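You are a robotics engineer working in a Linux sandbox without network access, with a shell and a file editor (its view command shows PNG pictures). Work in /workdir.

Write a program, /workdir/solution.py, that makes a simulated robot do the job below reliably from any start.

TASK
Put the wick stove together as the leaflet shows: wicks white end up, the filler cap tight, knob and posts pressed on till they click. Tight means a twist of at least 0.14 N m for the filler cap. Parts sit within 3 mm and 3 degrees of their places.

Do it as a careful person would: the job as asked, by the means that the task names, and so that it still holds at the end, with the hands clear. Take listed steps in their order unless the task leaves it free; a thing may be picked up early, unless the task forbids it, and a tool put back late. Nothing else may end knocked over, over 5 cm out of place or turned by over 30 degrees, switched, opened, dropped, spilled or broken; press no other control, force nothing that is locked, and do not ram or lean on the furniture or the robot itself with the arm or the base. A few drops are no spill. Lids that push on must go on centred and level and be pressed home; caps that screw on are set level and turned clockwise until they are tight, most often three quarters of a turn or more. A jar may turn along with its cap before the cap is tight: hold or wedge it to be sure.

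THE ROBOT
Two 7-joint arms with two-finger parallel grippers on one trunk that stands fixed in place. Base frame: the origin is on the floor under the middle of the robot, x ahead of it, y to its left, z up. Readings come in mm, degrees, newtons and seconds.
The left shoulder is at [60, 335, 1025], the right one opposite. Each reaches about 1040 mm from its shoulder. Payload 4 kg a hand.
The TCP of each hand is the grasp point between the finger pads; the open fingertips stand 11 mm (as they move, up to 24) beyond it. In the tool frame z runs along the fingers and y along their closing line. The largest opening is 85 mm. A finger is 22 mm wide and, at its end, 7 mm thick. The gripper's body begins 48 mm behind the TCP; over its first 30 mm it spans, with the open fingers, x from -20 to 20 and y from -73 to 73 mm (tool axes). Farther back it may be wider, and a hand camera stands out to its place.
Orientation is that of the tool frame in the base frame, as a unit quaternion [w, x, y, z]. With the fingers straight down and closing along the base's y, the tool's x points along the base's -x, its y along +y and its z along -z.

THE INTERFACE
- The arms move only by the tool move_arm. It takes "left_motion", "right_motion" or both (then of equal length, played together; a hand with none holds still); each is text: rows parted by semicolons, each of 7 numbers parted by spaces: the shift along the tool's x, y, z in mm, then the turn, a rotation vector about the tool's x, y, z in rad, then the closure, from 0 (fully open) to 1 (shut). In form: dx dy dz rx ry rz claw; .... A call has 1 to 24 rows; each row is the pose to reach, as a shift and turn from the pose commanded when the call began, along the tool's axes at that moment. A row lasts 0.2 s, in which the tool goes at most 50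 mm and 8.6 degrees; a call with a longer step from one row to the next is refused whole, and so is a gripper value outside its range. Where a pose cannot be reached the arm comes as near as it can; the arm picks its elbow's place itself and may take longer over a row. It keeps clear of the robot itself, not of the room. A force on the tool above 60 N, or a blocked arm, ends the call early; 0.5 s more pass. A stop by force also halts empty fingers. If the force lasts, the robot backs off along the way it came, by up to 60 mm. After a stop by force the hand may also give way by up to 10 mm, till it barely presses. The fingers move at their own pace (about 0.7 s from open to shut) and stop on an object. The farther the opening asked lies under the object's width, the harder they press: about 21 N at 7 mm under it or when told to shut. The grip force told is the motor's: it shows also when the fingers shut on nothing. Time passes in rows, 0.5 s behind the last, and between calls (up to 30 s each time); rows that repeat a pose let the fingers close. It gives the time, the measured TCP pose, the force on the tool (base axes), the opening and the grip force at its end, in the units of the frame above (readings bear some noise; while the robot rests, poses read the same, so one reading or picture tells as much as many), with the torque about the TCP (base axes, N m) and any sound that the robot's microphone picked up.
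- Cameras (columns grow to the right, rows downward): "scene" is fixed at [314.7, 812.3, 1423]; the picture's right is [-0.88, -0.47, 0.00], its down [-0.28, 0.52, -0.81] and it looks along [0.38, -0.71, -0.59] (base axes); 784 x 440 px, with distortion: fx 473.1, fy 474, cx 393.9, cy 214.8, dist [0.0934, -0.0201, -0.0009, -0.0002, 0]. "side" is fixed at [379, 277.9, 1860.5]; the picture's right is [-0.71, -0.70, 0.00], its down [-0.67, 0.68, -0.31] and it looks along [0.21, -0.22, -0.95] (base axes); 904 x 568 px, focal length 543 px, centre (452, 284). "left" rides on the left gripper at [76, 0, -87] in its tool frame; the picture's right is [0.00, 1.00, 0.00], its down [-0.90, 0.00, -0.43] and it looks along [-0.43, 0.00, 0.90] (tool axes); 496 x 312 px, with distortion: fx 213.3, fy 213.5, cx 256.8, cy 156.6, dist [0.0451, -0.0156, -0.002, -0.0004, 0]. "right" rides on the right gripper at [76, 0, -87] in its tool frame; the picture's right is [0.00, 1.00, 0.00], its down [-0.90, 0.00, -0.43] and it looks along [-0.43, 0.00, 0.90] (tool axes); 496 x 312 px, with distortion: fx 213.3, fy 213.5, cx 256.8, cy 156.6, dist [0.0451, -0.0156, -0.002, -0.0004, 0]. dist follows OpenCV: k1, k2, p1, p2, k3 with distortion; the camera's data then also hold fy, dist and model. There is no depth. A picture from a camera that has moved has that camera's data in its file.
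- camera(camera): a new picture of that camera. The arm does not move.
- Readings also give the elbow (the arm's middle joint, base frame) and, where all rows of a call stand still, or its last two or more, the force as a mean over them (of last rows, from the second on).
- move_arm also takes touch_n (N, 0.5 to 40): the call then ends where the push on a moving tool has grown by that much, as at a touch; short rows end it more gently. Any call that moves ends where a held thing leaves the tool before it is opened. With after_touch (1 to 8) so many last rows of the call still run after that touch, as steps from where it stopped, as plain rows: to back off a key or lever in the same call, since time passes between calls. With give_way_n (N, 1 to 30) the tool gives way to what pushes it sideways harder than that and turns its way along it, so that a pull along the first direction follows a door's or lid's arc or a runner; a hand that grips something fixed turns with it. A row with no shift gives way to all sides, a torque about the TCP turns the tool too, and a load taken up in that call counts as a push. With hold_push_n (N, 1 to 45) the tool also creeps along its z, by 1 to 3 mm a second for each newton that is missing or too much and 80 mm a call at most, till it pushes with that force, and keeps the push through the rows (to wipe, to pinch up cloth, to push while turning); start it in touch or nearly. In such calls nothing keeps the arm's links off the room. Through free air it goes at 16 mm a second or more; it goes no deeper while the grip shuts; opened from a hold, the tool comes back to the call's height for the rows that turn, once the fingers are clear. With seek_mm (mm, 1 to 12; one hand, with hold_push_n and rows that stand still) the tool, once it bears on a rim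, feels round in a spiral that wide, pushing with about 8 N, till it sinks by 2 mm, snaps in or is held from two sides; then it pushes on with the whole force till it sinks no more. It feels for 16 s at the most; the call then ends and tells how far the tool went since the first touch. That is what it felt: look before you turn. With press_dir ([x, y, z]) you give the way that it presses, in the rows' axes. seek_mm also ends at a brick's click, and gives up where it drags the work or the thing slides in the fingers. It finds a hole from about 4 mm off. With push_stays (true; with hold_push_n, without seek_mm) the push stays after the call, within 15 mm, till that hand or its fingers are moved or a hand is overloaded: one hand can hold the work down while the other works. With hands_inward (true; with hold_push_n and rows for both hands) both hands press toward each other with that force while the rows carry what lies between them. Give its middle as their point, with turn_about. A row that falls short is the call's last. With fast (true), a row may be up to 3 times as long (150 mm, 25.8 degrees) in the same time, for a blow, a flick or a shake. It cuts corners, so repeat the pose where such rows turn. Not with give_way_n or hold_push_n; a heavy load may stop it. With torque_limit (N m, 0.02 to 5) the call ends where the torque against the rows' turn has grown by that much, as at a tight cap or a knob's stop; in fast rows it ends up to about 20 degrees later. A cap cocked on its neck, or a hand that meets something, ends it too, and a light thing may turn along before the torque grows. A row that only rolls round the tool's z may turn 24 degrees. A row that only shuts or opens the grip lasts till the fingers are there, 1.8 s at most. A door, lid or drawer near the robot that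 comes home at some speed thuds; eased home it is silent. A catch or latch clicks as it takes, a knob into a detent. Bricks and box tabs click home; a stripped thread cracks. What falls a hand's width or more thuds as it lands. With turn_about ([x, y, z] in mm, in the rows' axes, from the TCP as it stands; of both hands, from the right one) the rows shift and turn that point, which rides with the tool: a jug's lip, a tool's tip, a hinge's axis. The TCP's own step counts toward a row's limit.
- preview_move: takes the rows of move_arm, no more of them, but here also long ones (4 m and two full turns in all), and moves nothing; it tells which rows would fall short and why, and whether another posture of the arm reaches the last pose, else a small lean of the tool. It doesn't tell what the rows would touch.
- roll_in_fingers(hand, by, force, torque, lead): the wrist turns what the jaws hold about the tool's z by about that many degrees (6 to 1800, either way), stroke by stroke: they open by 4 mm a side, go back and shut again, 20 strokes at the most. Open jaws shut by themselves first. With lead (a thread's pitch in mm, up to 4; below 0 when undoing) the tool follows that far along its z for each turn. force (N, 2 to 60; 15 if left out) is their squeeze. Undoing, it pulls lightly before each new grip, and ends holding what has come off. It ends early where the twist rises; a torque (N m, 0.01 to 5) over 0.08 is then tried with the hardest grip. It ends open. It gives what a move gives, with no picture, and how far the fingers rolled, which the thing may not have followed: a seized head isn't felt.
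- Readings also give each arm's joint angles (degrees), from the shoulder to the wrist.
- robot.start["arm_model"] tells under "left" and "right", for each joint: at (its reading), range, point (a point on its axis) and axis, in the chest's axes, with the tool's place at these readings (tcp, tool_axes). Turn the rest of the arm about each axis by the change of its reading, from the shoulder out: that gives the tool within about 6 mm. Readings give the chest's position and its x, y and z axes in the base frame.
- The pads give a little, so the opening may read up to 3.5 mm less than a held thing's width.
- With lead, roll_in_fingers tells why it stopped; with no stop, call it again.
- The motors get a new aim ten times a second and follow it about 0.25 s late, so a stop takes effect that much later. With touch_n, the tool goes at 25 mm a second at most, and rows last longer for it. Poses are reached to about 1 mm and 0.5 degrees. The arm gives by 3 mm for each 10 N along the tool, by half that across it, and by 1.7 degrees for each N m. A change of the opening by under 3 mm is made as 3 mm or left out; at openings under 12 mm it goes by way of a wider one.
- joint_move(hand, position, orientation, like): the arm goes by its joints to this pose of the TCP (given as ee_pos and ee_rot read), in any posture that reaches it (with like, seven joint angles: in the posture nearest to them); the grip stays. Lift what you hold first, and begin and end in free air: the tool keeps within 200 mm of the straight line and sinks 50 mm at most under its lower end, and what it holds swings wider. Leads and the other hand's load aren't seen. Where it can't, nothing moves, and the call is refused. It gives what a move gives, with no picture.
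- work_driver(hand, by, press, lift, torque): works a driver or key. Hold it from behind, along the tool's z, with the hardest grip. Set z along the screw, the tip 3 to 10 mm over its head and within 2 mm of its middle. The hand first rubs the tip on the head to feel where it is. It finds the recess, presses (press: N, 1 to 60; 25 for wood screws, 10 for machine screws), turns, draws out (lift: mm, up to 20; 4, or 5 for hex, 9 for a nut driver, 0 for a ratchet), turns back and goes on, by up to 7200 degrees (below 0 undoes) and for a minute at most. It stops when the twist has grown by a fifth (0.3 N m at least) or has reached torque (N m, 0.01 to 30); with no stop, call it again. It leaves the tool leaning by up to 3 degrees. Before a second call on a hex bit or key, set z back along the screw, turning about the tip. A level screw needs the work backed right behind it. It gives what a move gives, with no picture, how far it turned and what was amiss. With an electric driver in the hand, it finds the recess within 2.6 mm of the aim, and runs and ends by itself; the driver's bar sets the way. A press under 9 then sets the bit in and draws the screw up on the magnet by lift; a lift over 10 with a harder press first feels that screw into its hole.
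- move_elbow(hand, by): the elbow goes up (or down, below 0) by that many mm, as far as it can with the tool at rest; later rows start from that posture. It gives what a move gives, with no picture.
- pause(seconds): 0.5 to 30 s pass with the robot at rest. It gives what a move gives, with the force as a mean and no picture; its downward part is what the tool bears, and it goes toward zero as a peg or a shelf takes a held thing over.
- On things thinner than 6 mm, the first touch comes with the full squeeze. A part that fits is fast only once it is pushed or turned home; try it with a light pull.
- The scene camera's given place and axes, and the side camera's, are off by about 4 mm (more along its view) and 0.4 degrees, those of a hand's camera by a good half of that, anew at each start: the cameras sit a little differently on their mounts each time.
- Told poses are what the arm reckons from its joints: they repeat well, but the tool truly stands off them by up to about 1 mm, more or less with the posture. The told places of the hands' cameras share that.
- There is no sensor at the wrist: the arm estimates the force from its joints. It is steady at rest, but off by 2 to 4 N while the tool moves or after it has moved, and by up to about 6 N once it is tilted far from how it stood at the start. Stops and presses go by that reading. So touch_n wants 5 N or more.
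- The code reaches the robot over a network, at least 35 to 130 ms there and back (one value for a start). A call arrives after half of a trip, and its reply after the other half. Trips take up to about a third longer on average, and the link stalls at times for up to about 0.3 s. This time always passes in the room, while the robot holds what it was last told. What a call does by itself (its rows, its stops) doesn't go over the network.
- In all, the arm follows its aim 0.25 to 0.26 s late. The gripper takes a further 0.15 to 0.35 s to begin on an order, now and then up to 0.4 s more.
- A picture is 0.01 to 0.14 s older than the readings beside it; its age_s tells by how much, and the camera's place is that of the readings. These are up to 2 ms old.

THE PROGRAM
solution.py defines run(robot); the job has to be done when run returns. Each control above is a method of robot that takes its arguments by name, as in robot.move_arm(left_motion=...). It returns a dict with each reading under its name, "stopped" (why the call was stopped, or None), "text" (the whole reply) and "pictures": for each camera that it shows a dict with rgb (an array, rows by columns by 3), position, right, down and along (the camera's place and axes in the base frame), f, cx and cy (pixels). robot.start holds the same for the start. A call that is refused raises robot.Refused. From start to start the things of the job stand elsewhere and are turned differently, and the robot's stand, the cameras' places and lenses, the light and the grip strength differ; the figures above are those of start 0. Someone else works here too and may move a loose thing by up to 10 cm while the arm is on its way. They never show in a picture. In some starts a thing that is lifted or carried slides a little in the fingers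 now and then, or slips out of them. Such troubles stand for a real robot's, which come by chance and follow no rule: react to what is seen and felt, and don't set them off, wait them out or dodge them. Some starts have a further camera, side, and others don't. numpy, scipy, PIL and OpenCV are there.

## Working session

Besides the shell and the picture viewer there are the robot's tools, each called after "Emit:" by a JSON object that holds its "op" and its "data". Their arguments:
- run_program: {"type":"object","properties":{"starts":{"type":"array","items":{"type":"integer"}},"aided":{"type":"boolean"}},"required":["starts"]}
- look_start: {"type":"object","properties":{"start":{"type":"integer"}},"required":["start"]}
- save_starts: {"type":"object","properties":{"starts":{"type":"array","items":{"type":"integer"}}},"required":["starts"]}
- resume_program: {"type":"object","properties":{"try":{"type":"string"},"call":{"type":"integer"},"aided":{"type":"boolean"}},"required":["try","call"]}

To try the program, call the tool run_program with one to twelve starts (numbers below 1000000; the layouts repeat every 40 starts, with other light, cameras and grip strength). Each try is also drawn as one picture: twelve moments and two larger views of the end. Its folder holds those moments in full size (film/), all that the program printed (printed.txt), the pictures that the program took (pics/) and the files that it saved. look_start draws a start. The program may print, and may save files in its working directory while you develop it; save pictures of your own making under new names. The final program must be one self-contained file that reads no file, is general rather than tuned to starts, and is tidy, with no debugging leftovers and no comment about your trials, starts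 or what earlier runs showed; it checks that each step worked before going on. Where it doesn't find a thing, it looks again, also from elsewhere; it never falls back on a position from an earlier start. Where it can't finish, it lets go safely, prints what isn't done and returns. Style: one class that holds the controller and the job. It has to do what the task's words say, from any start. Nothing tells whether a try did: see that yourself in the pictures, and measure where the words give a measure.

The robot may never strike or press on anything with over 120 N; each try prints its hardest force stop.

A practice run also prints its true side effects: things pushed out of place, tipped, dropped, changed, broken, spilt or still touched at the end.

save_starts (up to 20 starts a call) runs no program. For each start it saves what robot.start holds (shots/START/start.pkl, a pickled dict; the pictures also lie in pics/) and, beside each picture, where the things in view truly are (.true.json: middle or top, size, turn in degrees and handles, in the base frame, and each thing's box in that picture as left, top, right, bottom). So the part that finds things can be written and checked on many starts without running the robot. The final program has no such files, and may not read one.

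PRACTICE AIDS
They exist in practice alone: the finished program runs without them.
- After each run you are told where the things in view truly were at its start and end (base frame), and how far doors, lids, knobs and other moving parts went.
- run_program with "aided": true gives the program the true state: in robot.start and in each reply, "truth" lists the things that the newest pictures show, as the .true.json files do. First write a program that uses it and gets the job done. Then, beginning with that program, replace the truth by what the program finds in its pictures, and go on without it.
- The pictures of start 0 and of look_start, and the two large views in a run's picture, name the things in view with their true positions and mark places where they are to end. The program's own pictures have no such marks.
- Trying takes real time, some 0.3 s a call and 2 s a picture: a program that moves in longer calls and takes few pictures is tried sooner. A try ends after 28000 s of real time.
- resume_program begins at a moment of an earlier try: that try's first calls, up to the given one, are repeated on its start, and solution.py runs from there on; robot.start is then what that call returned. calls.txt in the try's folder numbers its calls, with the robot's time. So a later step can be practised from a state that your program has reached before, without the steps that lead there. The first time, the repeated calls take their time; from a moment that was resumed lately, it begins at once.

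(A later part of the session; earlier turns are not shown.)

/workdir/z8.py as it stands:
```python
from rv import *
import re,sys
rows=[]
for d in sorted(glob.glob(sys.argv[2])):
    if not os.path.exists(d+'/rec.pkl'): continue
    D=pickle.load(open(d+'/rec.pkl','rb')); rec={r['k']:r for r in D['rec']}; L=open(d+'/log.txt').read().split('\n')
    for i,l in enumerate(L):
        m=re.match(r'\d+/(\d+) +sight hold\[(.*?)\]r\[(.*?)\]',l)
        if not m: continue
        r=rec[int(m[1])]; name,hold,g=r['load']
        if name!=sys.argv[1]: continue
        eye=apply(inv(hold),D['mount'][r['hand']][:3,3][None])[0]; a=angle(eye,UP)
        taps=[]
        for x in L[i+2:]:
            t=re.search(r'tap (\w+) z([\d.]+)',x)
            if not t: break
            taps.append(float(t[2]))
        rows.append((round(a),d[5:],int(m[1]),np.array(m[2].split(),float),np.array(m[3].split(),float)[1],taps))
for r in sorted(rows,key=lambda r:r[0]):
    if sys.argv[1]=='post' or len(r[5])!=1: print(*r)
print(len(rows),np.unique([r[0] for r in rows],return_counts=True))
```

Emit:
{"op": "run_program", "data": {"starts": [2,3,7,11,38,14,17,18], "aided": true}}

```text
start 2: the program ran to its end; ended at 1862 s after 761 calls; force stops 0; side effects: st post0 on the floor; picture: runs/021_start2/film.png
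truly, at the start (base frame, mm): stove wick middle [384.0, 420.0, 774.0], turned -90.0 degrees; stove wick middle [384.0, 384.0, 774.0], turned -90.0 degrees; stove wick middle [384.0, 348.0, 774.0], turned -90.0 degrees; stove wick middle [384.0, 312.0, 774.0], turned -90.0 degrees; stove wick middle [424.0, 420.0, 774.0], turned -90.0 degrees; stove wick middle [424.0, 384.0, 774.0], turned -90.0 degrees; stove wick middle [424.0, 348.0, 774.0], turned -90.0 degrees; stove wick middle [424.0, 312.0, 774.0], turned -90.0 degrees; inner chimney middle [434.0, -331.0, 778.0], turned 12.0 degrees; outer chimney middle [659.0, -65.0, 787.0], turned -175.0 degrees; heat shield middle [619.0, -215.0, 794.0], turned -90.0 degrees; flame spreader middle [504.0, -69.0, 755.0], turned 54.0 degrees; pan support middle [643.0, 434.0, 752.0], turned -175.0 degrees; filler cap middle [460.0, 574.0, 744.0], turned 8.0 degrees; wick knob middle [417.0, 194.0, 750.0], turned 5.0 degrees; support post middle [504.0, -180.0, 824.0], turned -90.0 degrees
truly, at the end (base frame, mm): stove wick middle [600.0, 115.0, 836.0], turned 163.0 degrees; stove wick middle [549.0, 95.0, 836.0], turned -168.0 degrees; stove wick middle [528.0, 145.0, 836.0], turned -123.0 degrees; stove wick middle [578.0, 164.0, 836.0], turned -66.0 degrees; stove wick middle [579.0, 94.0, 836.0], turned 172.0 degrees; stove wick middle [528.0, 115.0, 836.0], turned 159.0 degrees; stove wick middle [549.0, 165.0, 836.0], turned -14.0 degrees; stove wick middle [599.0, 144.0, 836.0], turned -23.0 degrees; inner chimney middle [574.0, 139.0, 898.0], turned 156.0 degrees; outer chimney middle [582.0, 158.0, 909.0], turned -139.0 degrees; heat shield middle [589.0, 169.0, 905.0], turned -121.0 degrees; flame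 spreader middle [586.0, 150.0, 944.0], turned -66.0 degrees; pan support middle [643.0, 434.0, 752.0], turned -175.0 degrees; filler cap middle [516.0, 213.0, 834.0], turned -145.0 degrees; wick knob middle [516.0, 47.0, 839.0], turned -106.0 degrees; support post middle [-165.0, -213.0, 6.0], turned -175.0 degrees
wick: it can't be seen on its seat.
post: the arm didn't get there.
post: it isn't where it seemed to be.
post: it doesn't go onto its seat.
post: it is no longer in its place.
post: the arm didn't get there.
post: the arm didn't get there.
post: it is no longer in its place.
post: the fingers missed it.
post: it slipped out of the fingers.
Stopped: the post could not be fitted.
Not done: post, post, post, pan support.

start 3: the program ran to its end; ended at 1116 s after 527 calls; force stops 0; side effects: none; picture: runs/021_start3/film.png
truly, at the start (base frame, mm): stove wick middle [484.0, 270.0, 774.0], turned -90.0 degrees; stove wick middle [484.0, 234.0, 774.0], turned -90.0 degrees; stove wick middle [484.0, 198.0, 774.0], turned -90.0 degrees; stove wick middle [484.0, 162.0, 774.0], turned -90.0 degrees; stove wick middle [524.0, 270.0, 774.0], turned -90.0 degrees; stove wick middle [524.0, 234.0, 774.0], turned -90.0 degrees; stove wick middle [524.0, 198.0, 774.0], turned -90.0 degrees; stove wick middle [524.0, 162.0, 774.0], turned -90.0 degrees; inner chimney middle [568.0, -479.0, 778.0], turned -125.0 degrees; outer chimney middle [778.0, -278.0, 787.0], turned -9.0 degrees; heat shield middle [702.0, -435.0, 794.0], turned 79.0 degrees; flame spreader middle [487.0, -68.0, 755.0], turned -153.0 degrees; pan support middle [707.0, 331.0, 752.0], turned 134.0 degrees; filler cap middle [524.0, 363.0, 750.0], turned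 -51.0 degrees; wick knob middle [501.0, 23.0, 750.0], turned 11.0 degrees; support post middle [604.0, -330.0, 824.0], turned -90.0 degrees
truly, at the end (base frame, mm): stove wick middle [699.0, -35.0, 836.0], turned -53.0 degrees; stove wick middle [650.0, -55.0, 836.0], turned -114.0 degrees; stove wick middle [629.0, -6.0, 836.0], turned -165.0 degrees; stove wick middle [679.0, -55.0, 836.0], turned -53.0 degrees; stove wick middle [629.0, -35.0, 836.0], turned -71.0 degrees; stove wick middle [650.0, 15.0, 836.0], turned -150.0 degrees; stove wick middle [699.0, -6.0, 836.0], turned -152.0 degrees; inner chimney middle [665.0, -20.0, 891.0], turned -22.0 degrees; outer chimney middle [664.0, -20.0, 894.0], turned 22.0 degrees; heat shield middle [664.0, -21.0, 901.0], turned 79.0 degrees; flame spreader middle [665.0, -21.0, 940.0], turned -88.0 degrees; pan support middle [664.0, -20.0, 969.0], turned 150.0 degrees; filler cap middle [616.0, 63.0, 834.0], turned -50.0 degrees; wick knob middle [616.0, -103.0, 839.0], turned 40.0 degrees; support post middle [709.0, 58.0, 887.0], turned 60.0 degrees; support post middle [574.0, -20.0, 887.0], turned -150.0 degrees
The stove is put together.

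start 7: the program ran to its end; ended at 2485 s after 991 calls; force stops 0; side effects: none; picture: runs/021_start7/film.png
truly, at the start (base frame, mm): stove wick middle [534.0, 420.0, 774.0], turned -90.0 degrees; stove wick middle [534.0, 384.0, 774.0], turned -90.0 degrees; stove wick middle [534.0, 348.0, 774.0], turned -90.0 degrees; stove wick middle [534.0, 312.0, 774.0], turned -90.0 degrees; stove wick middle [574.0, 420.0, 774.0], turned -90.0 degrees; stove wick middle [574.0, 384.0, 774.0], turned -90.0 degrees; stove wick middle [574.0, 348.0, 774.0], turned -90.0 degrees; stove wick middle [574.0, 312.0, 774.0], turned -90.0 degrees; inner chimney middle [623.0, -91.0, 784.0], turned -18.0 degrees; outer chimney middle [784.0, -70.0, 787.0], turned -90.0 degrees; heat shield middle [752.0, -222.0, 794.0], turned 100.0 degrees; flame spreader middle [496.0, 62.0, 755.0], turned -116.0 degrees; pan support middle [765.0, 400.0, 752.0], turned 165.0 degrees; filler cap middle [583.0, 574.0, 744.0], turned 179.0 degrees; wick knob middle [614.0, -310.0, 745.0], turned -99.0 degrees; support post middle [654.0, -180.0, 824.0], turned -90.0 degrees
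truly, at the end (base frame, mm): stove wick middle [729.0, 94.0, 836.0], turned -171.0 degrees; stove wick middle [700.0, 95.0, 836.0], turned -47.0 degrees; stove wick middle [679.0, 144.0, 836.0], turned -24.0 degrees; stove wick middle [730.0, 165.0, 836.0], turned 165.0 degrees; stove wick middle [750.0, 116.0, 836.0], turned 63.0 degrees; stove wick middle [680.0, 115.0, 836.0], turned -45.0 degrees; stove wick middle [700.0, 165.0, 836.0], turned -60.0 degrees; stove wick middle [750.0, 144.0, 836.0], turned -172.0 degrees; inner chimney middle [715.0, 131.0, 891.0], turned 9.0 degrees; outer chimney middle [715.0, 129.0, 894.0], turned -41.0 degrees; heat shield middle [714.0, 130.0, 901.0], turned -172.0 degrees; flame spreader middle [714.0, 131.0, 940.0], turned -40.0 degrees; pan support middle [714.0, 130.0, 969.0], turned 150.0 degrees; filler cap middle [667.0, 213.0, 834.0], turned 7.0 degrees; wick knob middle [667.0, 47.0, 839.0], turned -130.0 degrees; support post middle [760.0, 208.0, 887.0], turned -165.0 degrees
wick: it slipped out of the fingers.
wick: the fingers missed it.
wick: there is no way to take it.
wick: there is no way to take it.
wick: it slipped out of the fingers.
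wick: it slipped out of the fingers.
wick: there is no way to take it.
wick: there is no way to take it.
wick: there is no way to take it.
The stove is put together.

start 11: the program ran to its end; ended at 1476 s after 669 calls; force stops 0; side effects: none; picture: runs/021_start11/film.png
truly, at the start (base frame, mm): stove wick middle [534.0, 270.0, 774.0], turned -90.0 degrees; stove wick middle [534.0, 234.0, 774.0], turned -90.0 degrees; stove wick middle [534.0, 198.0, 774.0], turned -90.0 degrees; stove wick middle [534.0, 162.0, 774.0], turned -90.0 degrees; stove wick middle [574.0, 270.0, 774.0], turned -90.0 degrees; stove wick middle [574.0, 234.0, 774.0], turned -90.0 degrees; stove wick middle [574.0, 198.0, 774.0], turned -90.0 degrees; stove wick middle [574.0, 162.0, 774.0], turned -90.0 degrees; inner chimney middle [512.0, -189.0, 784.0], turned -135.0 degrees; outer chimney middle [784.0, -220.0, 787.0], turned -90.0 degrees; heat shield middle [769.0, -365.0, 794.0], turned -90.0 degrees; flame spreader middle [546.0, -470.0, 749.0], turned -59.0 degrees; pan support middle [790.0, 291.0, 752.0], turned 89.0 degrees; filler cap middle [528.0, 432.0, 738.0], turned -125.0 degrees; wick knob middle [497.0, -376.0, 750.0], turned 63.0 degrees; support post middle [654.0, -330.0, 824.0], turned -90.0 degrees
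truly, at the end (base frame, mm): stove wick middle [749.0, -34.0, 836.0], turned 31.0 degrees; stove wick middle [700.0, -55.0, 836.0], turned -105.0 degrees; stove wick middle [679.0, -6.0, 836.0], turned -161.0 degrees; stove wick middle [728.0, 15.0, 836.0], turned -127.0 degrees; stove wick middle [729.0, -55.0, 836.0], turned -59.0 degrees; stove wick middle [679.0, -34.0, 836.0], turned -25.0 degrees; stove wick middle [700.0, 15.0, 836.0], turned -165.0 degrees; stove wick middle [750.0, -5.0, 836.0], turned -105.0 degrees; inner chimney middle [714.0, -20.0, 891.0], turned -136.0 degrees; outer chimney middle [714.0, -19.0, 894.0], turned -136.0 degrees; heat shield middle [714.0, -21.0, 901.0], turned -88.0 degrees; flame spreader middle [715.0, -21.0, 940.0], turned 64.0 degrees; pan support middle [715.0, -20.0, 969.0], turned 30.0 degrees; filler cap middle [666.0, 63.0, 834.0], turned 77.0 degrees; wick knob middle [667.0, -103.0, 839.0], turned -174.0 degrees; support post middle [759.0, 58.0, 887.0], turned -93.0 degrees
post: the arm didn't get there.
post: it doesn't go onto its seat.
The stove is put together.

start 38: the program ran to its end; ended at 1284 s after 590 calls; force stops 0; side effects: none; picture: runs/021_start38/film.png
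truly, at the start (base frame, mm): stove wick middle [434.0, 420.0, 774.0], turned -90.0 degrees; stove wick middle [434.0, 384.0, 774.0], turned -90.0 degrees; stove wick middle [434.0, 348.0, 774.0], turned -90.0 degrees; stove wick middle [434.0, 312.0, 774.0], turned -90.0 degrees; stove wick middle [474.0, 420.0, 774.0], turned -90.0 degrees; stove wick middle [474.0, 384.0, 774.0], turned -90.0 degrees; stove wick middle [474.0, 348.0, 774.0], turned -90.0 degrees; stove wick middle [474.0, 312.0, 774.0], turned -90.0 degrees; inner chimney middle [533.0, -126.0, 784.0], turned -74.0 degrees; outer chimney middle [686.0, -54.0, 787.0], turned -94.0 degrees; heat shield middle [669.0, -215.0, 794.0], turned -90.0 degrees; flame spreader middle [424.0, -257.0, 755.0], turned -155.0 degrees; pan support middle [682.0, 391.0, 752.0], turned -172.0 degrees; filler cap middle [370.0, 590.0, 738.0], turned -104.0 degrees; wick knob middle [521.0, -45.0, 750.0], turned 169.0 degrees; support post middle [554.0, -180.0, 824.0], turned -90.0 degrees
truly, at the end (base frame, mm): stove wick middle [649.0, 116.0, 836.0], turned -28.0 degrees; stove wick middle [600.0, 95.0, 836.0], turned -166.0 degrees; stove wick middle [579.0, 145.0, 836.0], turned 3.0 degrees; stove wick middle [629.0, 165.0, 836.0], turned -162.0 degrees; stove wick middle [629.0, 95.0, 836.0], turned 127.0 degrees; stove wick middle [579.0, 116.0, 836.0], turned 179.0 degrees; stove wick middle [600.0, 165.0, 836.0], turned 178.0 degrees; stove wick middle [650.0, 145.0, 836.0], turned -113.0 degrees; inner chimney middle [615.0, 130.0, 891.0], turned 30.0 degrees; outer chimney middle [615.0, 130.0, 894.0], turned -62.0 degrees; heat shield middle [614.0, 129.0, 901.0], turned 13.0 degrees; flame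 spreader middle [615.0, 131.0, 940.0], turned -137.0 degrees; pan support middle [615.0, 130.0, 969.0], turned 150.0 degrees; filler cap middle [566.0, 213.0, 834.0], turned 52.0 degrees; wick knob middle [566.0, 47.0, 839.0], turned 107.0 degrees; support post middle [659.0, 208.0, 887.0], turned -135.0 degrees
filler cap: it is no longer in its place.
The stove is put together.

start 14: the program ran to its end; ended at 1335 s after 630 calls; force stops 0; side effects: none; picture: runs/021_start14/film.png
truly, at the start (base frame, mm): stove wick middle [434.0, 270.0, 774.0], turned -90.0 degrees; stove wick middle [434.0, 234.0, 774.0], turned -90.0 degrees; stove wick middle [434.0, 198.0, 774.0], turned -90.0 degrees; stove wick middle [434.0, 162.0, 774.0], turned -90.0 degrees; stove wick middle [474.0, 270.0, 774.0], turned -90.0 degrees; stove wick middle [474.0, 234.0, 774.0], turned -90.0 degrees; stove wick middle [474.0, 198.0, 774.0], turned -90.0 degrees; stove wick middle [474.0, 162.0, 774.0], turned -90.0 degrees; inner chimney middle [462.0, -223.0, 784.0], turned 85.0 degrees; outer chimney middle [649.0, -204.0, 787.0], turned -95.0 degrees; heat shield middle [656.0, -383.0, 794.0], turned 160.0 degrees; flame spreader middle [405.0, -387.0, 755.0], turned -17.0 degrees; pan support middle [647.0, 283.0, 752.0], turned -32.0 degrees; filler cap middle [403.0, 372.0, 750.0], turned -136.0 degrees; wick knob middle [377.0, -299.0, 744.0], turned 20.0 degrees; support post middle [554.0, -330.0, 824.0], turned -90.0 degrees
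truly, at the end (base frame, mm): stove wick middle [650.0, -34.0, 836.0], turned -135.0 degrees; stove wick middle [599.0, -55.0, 836.0], turned -73.0 degrees; stove wick middle [579.0, -5.0, 836.0], turned -161.0 degrees; stove wick middle [629.0, 15.0, 836.0], turned -135.0 degrees; stove wick middle [629.0, -56.0, 836.0], turned -77.0 degrees; stove wick middle [579.0, -35.0, 836.0], turned -106.0 degrees; stove wick middle [600.0, 15.0, 836.0], turned 149.0 degrees; stove wick middle [649.0, -6.0, 836.0], turned -148.0 degrees; inner chimney middle [615.0, -20.0, 891.0], turned 55.0 degrees; outer chimney middle [614.0, -20.0, 894.0], turned -147.0 degrees; heat shield middle [614.0, -21.0, 901.0], turned -95.0 degrees; flame spreader middle [614.0, -20.0, 940.0], turned 142.0 degrees; pan support middle [614.0, -20.0, 969.0], turned -90.0 degrees; filler cap middle [566.0, 63.0, 834.0], turned 151.0 degrees; wick knob middle [566.0, -103.0, 839.0], turned -93.0 degrees; support post middle [659.0, 58.0, 887.0], turned 55.0 degrees
outer chimney: it is no longer in its place.
post: it can't be seen on its seat.
The stove is put together.

start 17: the program ran to its end; ended at 1093 s after 517 calls; force stops 0; side effects: none; picture: runs/021_start17/film.png
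truly, at the start (base frame, mm): stove wick middle [384.0, 270.0, 774.0], turned -90.0 degrees; stove wick middle [384.0, 234.0, 774.0], turned -90.0 degrees; stove wick middle [384.0, 198.0, 774.0], turned -90.0 degrees; stove wick middle [384.0, 162.0, 774.0], turned -90.0 degrees; stove wick middle [424.0, 270.0, 774.0], turned -90.0 degrees; stove wick middle [424.0, 234.0, 774.0], turned -90.0 degrees; stove wick middle [424.0, 198.0, 774.0], turned -90.0 degrees; stove wick middle [424.0, 162.0, 774.0], turned -90.0 degrees; inner chimney middle [364.0, -162.0, 784.0], turned 154.0 degrees; outer chimney middle [552.0, -233.0, 787.0], turned 92.0 degrees; heat shield middle [619.0, -365.0, 794.0], turned -90.0 degrees; flame spreader middle [374.0, -359.0, 755.0], turned 134.0 degrees; pan support middle [618.0, 232.0, 752.0], turned -90.0 degrees; filler cap middle [451.0, 423.0, 744.0], turned -19.0 degrees; wick knob middle [328.0, -70.0, 745.0], turned 94.0 degrees; support post middle [504.0, -330.0, 824.0], turned -90.0 degrees
truly, at the end (base frame, mm): stove wick middle [599.0, -35.0, 836.0], turned -168.0 degrees; stove wick middle [550.0, -55.0, 836.0], turned -94.0 degrees; stove wick middle [529.0, -6.0, 836.0], turned -75.0 degrees; stove wick middle [579.0, 15.0, 836.0], turned -138.0 degrees; stove wick middle [579.0, -55.0, 836.0], turned -90.0 degrees; stove wick middle [529.0, -35.0, 836.0], turned -91.0 degrees; stove wick middle [550.0, 15.0, 836.0], turned 135.0 degrees; stove wick middle [599.0, -6.0, 836.0], turned -179.0 degrees; inner chimney middle [565.0, -21.0, 891.0], turned 90.0 degrees; outer chimney middle [564.0, -21.0, 894.0], turned -177.0 degrees; heat shield middle [565.0, -21.0, 901.0], turned -165.0 degrees; flame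 spreader middle [565.0, -21.0, 940.0], turned 127.0 degrees; pan support middle [564.0, -21.0, 969.0], turned -90.0 degrees; filler cap middle [516.0, 63.0, 834.0], turned 169.0 degrees; wick knob middle [516.0, -103.0, 839.0], turned 179.0 degrees; support post middle [609.0, 58.0, 887.0], turned 30.0 degrees
The stove is put together.

start 18: the program ran to its end; ended at 1870 s after 862 calls; force stops 0; side effects: none; picture: runs/021_start18/film.png
truly, at the start (base frame, mm): stove wick middle [384.0, 270.0, 774.0], turned -90.0 degrees; stove wick middle [384.0, 234.0, 774.0], turned -90.0 degrees; stove wick middle [384.0, 198.0, 774.0], turned -90.0 degrees; stove wick middle [384.0, 162.0, 774.0], turned -90.0 degrees; stove wick middle [424.0, 270.0, 774.0], turned -90.0 degrees; stove wick middle [424.0, 234.0, 774.0], turned -90.0 degrees; stove wick middle [424.0, 198.0, 774.0], turned -90.0 degrees; stove wick middle [424.0, 162.0, 774.0], turned -90.0 degrees; inner chimney middle [379.0, -53.0, 784.0], turned 133.0 degrees; outer chimney middle [732.0, -217.0, 782.0], turned -108.0 degrees; heat shield middle [619.0, -365.0, 794.0], turned -90.0 degrees; flame spreader middle [397.0, -418.0, 755.0], turned 47.0 degrees; pan support middle [579.0, 255.0, 752.0], turned -90.0 degrees; filler cap middle [412.0, 408.0, 750.0], turned 92.0 degrees; wick knob middle [343.0, -239.0, 750.0], turned 101.0 degrees; support post middle [504.0, -330.0, 824.0], turned -90.0 degrees
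truly, at the end (base frame, mm): stove wick middle [598.0, -35.0, 836.0], turned -159.0 degrees; stove wick middle [549.0, -56.0, 836.0], turned -91.0 degrees; stove wick middle [529.0, -6.0, 836.0], turned -17.0 degrees; stove wick middle [578.0, 15.0, 836.0], turned -1.0 degrees; stove wick middle [578.0, -55.0, 836.0], turned -91.0 degrees; stove wick middle [529.0, -35.0, 836.0], turned -120.0 degrees; stove wick middle [549.0, 15.0, 836.0], turned 138.0 degrees; stove wick middle [599.0, -6.0, 836.0], turned -175.0 degrees; inner chimney middle [564.0, -21.0, 891.0], turned -145.0 degrees; outer chimney middle [563.0, -20.0, 894.0], turned -92.0 degrees; heat shield middle [563.0, -21.0, 901.0], turned 164.0 degrees; flame spreader middle [565.0, -21.0, 940.0], turned 22.0 degrees; pan support middle [563.0, -21.0, 969.0], turned -90.0 degrees; filler cap middle [516.0, 63.0, 834.0], turned -48.0 degrees; wick knob middle [516.0, -104.0, 839.0], turned 76.0 degrees; support post middle [609.0, 57.0, 887.0], turned -161.0 degrees
filler cap: the fingers missed it.
wick: it slipped out of the fingers.
outer chimney: it slipped out of the fingers.
post: it doesn't go onto its seat.
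post: it doesn't go onto its seat.
The stove is put together.
```

```bash
cd /workdir; grep -h END runs/021_*/log.txt; sed -n '/locate post rack/,$p' runs/021_start2/log.txt | head -14 | cut -c1-190; n=$(grep -a -n -m1 "TROUBLE.*get there" runs/021_start2/moves.txt | cut -d: -f1); sed -n "$((n-7)),$((n+6))p" runs/021_start2/moves.txt | cut -c1-270; echo; n=$(grep -a -n -m1 "TROUBLE.*get there" runs/021_start11/moves.txt | cut -d: -f1); sed -n "$((n-7)),$((n+1))p" runs/021_start11/moves.txt | cut -c1-270; python z8.py post 'runs/021_*'; grep -h "plan post" runs/021_*/log.txt | awk '{print $4,$7,$5}' | sort | uniq -c | tr '\n' ';'
```

```text
669/146 END t1476.3 real1225 cpu236 mem389
630/147 END t1334.6 real1160 cpu230 mem367
517/118 END t1092.5 real876 cpu118 mem341
862/197 END t1869.7 real1653 cpu446 mem392
761/176 END t1862.0 real1809 cpu537 mem435
527/118 END t1116.1 real871 cpu116 mem338
590/132 END t1284.2 real1017 cpu155 mem339
991/256 END t2484.7 real2206 cpu777 mem365
428/94 locate post rack [ -60.4 -348.9   82.1] T0 {'ev': 0.22, 's': 0.26} 
448/102  plan post left c1.2 w12/28 pitch30 at[ -1.3  -4.9 146.8] drop0
455/103  pick ev0.29 moved[ 0.1  0.3 -0.4] w12.0 f39.7 err[-0.1  0.7  0.9] T1/0
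457/103 TROUBLE bring>insert>travel the arm didn't get there {'ev': 0.29, 's': 0.26}
458/103 TROUBLE empty_hands>travel the arm didn't get there {'ev': 0.29, 's': 0.26}
459/103    ! ['heard: thud']
460/103    ! ['heard: thud']
466/105   find_in_holes False {'ev': 0.01, 's': 0.26}
490/115 TROUBLE bring>locate it isn't where it seemed to be {'ev': 0.01, 's': 0.13}
490/115  plan post left c1.4 w12/28 pitch30 at[ -1.3  -4.9 146.8] drop0
498/116  pick ev0.27 moved[ 0.1 -0.1  0.1] w12.0 f39.5 err[669.1  -5.6 819.4] T0/90
502/117    sight hold[-1.2  0.7  1.5]r[-0.2 -0.8  0.1] err[791.1 406.  910.5] T1/90
505/118   register [-1.  -0.1  0.1]r[ 0.  -0.   0.2] err[775.  421.1 903.8] T0/90
507/118    tap True z77.4 F[-1.3, -1.6, -1.6]
451 t1008.5 move_ l n20  p[512.3, -151.6, 929.5] F[-1.0, -1.6, -1.7] w28.1 f0.1 J[32, 46, -5, 66, -28, 60, -97] 
453 t1009.9 move_ l n2  p[510.3, -158.9, 920.5] F[-0.5, -1.0, -1.3] w28.1 f0.1 J[33, 47, -5, 66, -28, 60, -98] 
454 t1012.5 move_ l n10 {'touch_n': 7} p[505.0, -175.1, 890.1] F[-1.6, -1.8, -0.2] w28.1 f0.1 J[34, 50, -5, 66, -28, 56, -97] 
455 t1013.9 move_ l n2  p[504.8, -175.3, 890.2] F[-1.8, -1.7, -0.2] w12.0 f39.7 J[34, 50, -5, 66, -28, 56, -97] 
#  pick ev0.29 moved[ 0.1  0.3 -0.4] w12.0 f39.7 err[-0.1  0.7  0.9] T1/0
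456 t1017.4 move_ l n4  p[505.4, -175.4, 937.8] F[-1.8, -1.8, -1.8] w12.0 f40.0 J[35, 47, -4, 63, -28, 62, -100] 
457 t1021.8 move_ l n19  p[630.2, 201.4, 1029.3] F[2.9, 3.8, 27.3] w11.5 f39.7 J[-2, 44, 0, 51, -29, 93, -72] 
# TROUBLE bring>insert>travel the arm didn't get there {'ev': 0.29, 's': 0.26}
458 t1027.6 move_ l n17  p[498.4, -177.7, 915.8] F[-2.1, -0.6, -2.3] w11.5 f39.6 J[35, 48, -5, 64, -28, 60, -100] 
# TROUBLE empty_hands>travel the arm didn't get there {'ev': 0.29, 's': 0.26}
459 t1029.0 move_ l n2  p[498.5, -177.5, 916.0] F[-2.2, -0.9, -1.7] w20.8 f0.0 J[35, 48, -5, 64, -28, 60, -100] ['heard: thud']
#    ! ['heard: thud']
460 t1030.8 move_ l n6  p[504.8, -156.6, 955.5] F[-1.2, -1.4, -1.6] w20.8 f0.0 J[33, 45, -4, 62, -27, 65, -100] ['heard: thud']
#    ! ['heard: thud']

452 t974.2 move_ r n2  p[645.9, -301.0, 931.8] F[2.1, -0.6, -0.7] w27.9 f0.1 J[16, 44, -4, 71, 36, 72, 72] 
453 t976.8 move_ r n10 {'touch_n': 7} p[649.9, -318.4, 900.8] F[0.9, 0.2, 1.0] w27.9 f0.0 J[14, 46, -4, 73, 36, 68, 72] 
454 t978.4 move_ r n2  p[649.9, -318.3, 900.9] F[0.9, 0.2, 1.4] w12.0 f29.8 J[14, 46, -4, 73, 36, 68, 72] 
#  pick ev0.24 moved[ 0.1 -1.  -0.2] w12.0 f29.8 err[-0.5 -0.4  1. ] T0/0
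455 t981.3 move_ r n4  p[650.5, -318.0, 948.0] F[1.7, -1.0, -1.4] w12.0 f29.4 J[14, 43, -5, 70, 35, 73, 75] 
456 t986.2 move_ r n24  p[787.9, -99.4, 975.6] F[0.9, -1.9, -0.7] w12.0 f29.6 J[17, 69, 7, 2, -9, 95, -53] ['right hand out of reach, approached as far as the arm can: row 20 (row 20: joint 4 at its end (1 is at the shoulder); short by 8.0 mm and 4.0 degrees)']
#    ! ['right hand out of reach, approached as far as the arm can: row 20 (row 20: joint 4 at its end (1 is at the shoulder); short by 8.0 mm and 4.0 degrees)']
# TROUBLE bring>insert>travel the arm didn't get there {'ev': 0.24, 's': 0.25}
457 t988.8 move_ r n21  p[723.4, -201.2, 964.0] F[1.7, -0.5, -0.2] w0.0 f23.7 J[18, 50, 5, 46, 9, 78, 12] ['heard: thud, thud', 'stopped in row 10 (right hand): the held thing left the tool']
10 021_start38 120 [ 0.6 -1.3  0.2] 0.2 [63.3]
11 021_start14 113 [ 1.5 -0.3 -0.6] 1.0 [65.9, 77.2, 77.5, 77.6, 77.6, 77.4, 77.4]
11 021_start17 102 [ 0.5 -0.3  0.2] 0.2 [63.0]
11 021_start18 127 [ 1.5 -0.2 -0.9] 1.0 [65.9, 77.6, 77.7, 77.8, 77.8, 77.8, 77.6]
11 021_start38 116 [ 0.4 -0.5  0.2] 0.2 [63.7]
12 021_start14 115 [3.9 0.2 1.1] 1.8 [54.7]
12 021_start18 129 [ 0.8  0.7 -0.5] 0.5 [78.4, 78.4, 78.4, 78.4, 78.5, 78.4, 78.7]
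17 021_start11 134 [-0.6  1.9 -0.1] -0.0 [61.6]
18 021_start11 117 [-0.6  0.  -1.8] 0.2 [65.2, 76.9, 76.9, 77.1, 77.1, 77.1, 77.1]
18 021_start11 119 [ 2.4 -0.7  0.3] 1.0 [75.6, 75.2, 75.4, 75.4, 75.4, 74.9, 75.8]
18 021_start14 135 [-1.9 -0.1 -0.4] -0.6 [63.6]
18 021_start14 139 [-0.6  0.1 -0.7] -0.1 [63.3]
18 021_start17 106 [-0.3  0.1  0.2] -0.2 [62.4]
18 021_start17 110 [ 0.8 -0.  -0.1] 0.3 [62.6]
18 021_start18 159 [-0.9 -0.1 -1.4] -0.1 [66.6, 76.5, 76.5, 76.4, 76.6, 76.6, 76.4]
18 021_start18 161 [ 2.3 -0.1  1. ] 0.8 [72.7, 76.0, 76.1, 76.0, 76.0, 75.4, 76.6]
18 021_start18 189 [-1.6 -0.2  0.2] -0.7 [62.9]
18 021_start3 106 [-2.5 -0.1 -0. ] -1.0 [62.3]
31 021_start2 119 [0.2 0.7 0.2] 0.1 [77.1, 77.7, 76.4, 76.6, 77.5, 78.7, 75.7]
31 021_start3 102 [ 0.4 -0.3 -0.5] 0.2 [62.9]
31 021_start3 110 [-1.7 -0.5  1.4] -0.9 [62.7]
31 021_start38 124 [-1.7 -0.5  0.3] -0.6 [63.9]
31 021_start7 244 [ 0.1 -0.1 -0.3] 0.1 [62.8]
32 021_start2 117 [-1.2  0.7  1.5] -0.8 [77.4, 72.7, 76.9, 77.1, 77.3, 78.9, 76.3]
33 021_start11 138 [-1.3 -0.3  1.1] -0.7 [62.1]
38 021_start7 240 [-2.7 -0.3  2. ] -1.3 [63.8]
39 021_start7 248 [-0.3  0.3  1.3] -0.5 [62.0]
44 021_start11 113 [ 1.  -0.7 -0.5] 0.7 [62.6]
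46 021_start18 185 [ 0.3 -0.1 -1.9] 0.6 [62.5]
52 021_start14 131 [-1.3 -0.2  3.1] -1.5 [62.6]
65 021_start18 155 [-1.3  1.   1. ] -1.0 [61.6]
31 (array([10, 11, 12, 17, 18, 31, 32, 33, 38, 39, 44, 46, 52, 65]), array([ 1,  4,  2,  1, 10,  5,  1,  1,  1,  1,  1,  1,  1,  1]))
      1 left pitch15 c1.3;      1 left pitch30 c1.2;      1 left pitch30 c1.4;      1 left pitch30 c1.6;      1 left pitch30 c1.9;      1 left pitch30 c6.5;      1 left pitch45 c2.3;      1 left pitch60 c3.2;      1 left pitch60 c5.2;      1 left pitch60 c6.0;      1 left pitch60 c8.2;      1 left pitch60 c8.4;      2 none  ;      3 right pitch0 c0.4;      3 right pitch0 c0.7;      1 right pitch0 c0.8;      1 right pitch0 c1.1;      1 right pitch15 c0.9;      1 right pitch15 c1.0;      1 right pitch15 c1.2;      1 right pitch15 c1.5;      2 right pitch30 c1.4;      1 right pitch30 c1.6;      2 right pitch30 c2.0;      1 right pitch30 c2.7;      1 right pitch30 c6.8;      1 right pitch30 c7.2;      1 right pitch45 c2.4;      1 right pitch60 c5.2;
```

```bash
cd /workdir && ls && wc -l src/* && cat build.sh && ls runs | tail -20
```

```text
base.py
base2.py
both.sh
build.sh
cal0.pkl
cal10.pkl
cal17.pkl
collect.py
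dev.py
ed.py
geo.py
h_dev.py
ims.py
lib.py
m1.py
m2.py
m3.py
m4.py
m5.py
m6.py
m7.py
m8.py
meas.py
mont.py
pics
runs
rv.py
shots
solution.py
src
start0
stove17.pkl
t1.py
t2.py
t3.py
v
x1.py
x2.py
x3.py
x4.py
x5.py
x6.py
x7.py
y1.py
y2.py
y3.py
y4.py
z1.py
z10.py
z11.py
z12.py
z13.py
z14.py
z2.py
z3.py
z4.py
z5.py
z6.py
z7.py
z8.py
z9.py
  159 src/a_geo.py
  157 src/b_models.py
   55 src/c_robot.py
  139 src/d_views.py
  279 src/e_search.py
  205 src/f_plan.py
  578 src/g_job.py
 1572 total
#!/bin/sh
cd /workdir
if [ "$1" = final ]; then cat src/*.py > solution.py; else cat src/*.py h_dev.py > solution.py; fi
python -c "import ast;ast.parse(open('solution.py').read())" && wc -l solution.py
020_start11
020_start12
020_start15
020_start2
020_start27
020_start3
020_start38
020_start4
020_start5
020_start6
020_start7
020_start9
021_start11
021_start14
021_start17
021_start18
021_start2
021_start3
021_start38
021_start7
```

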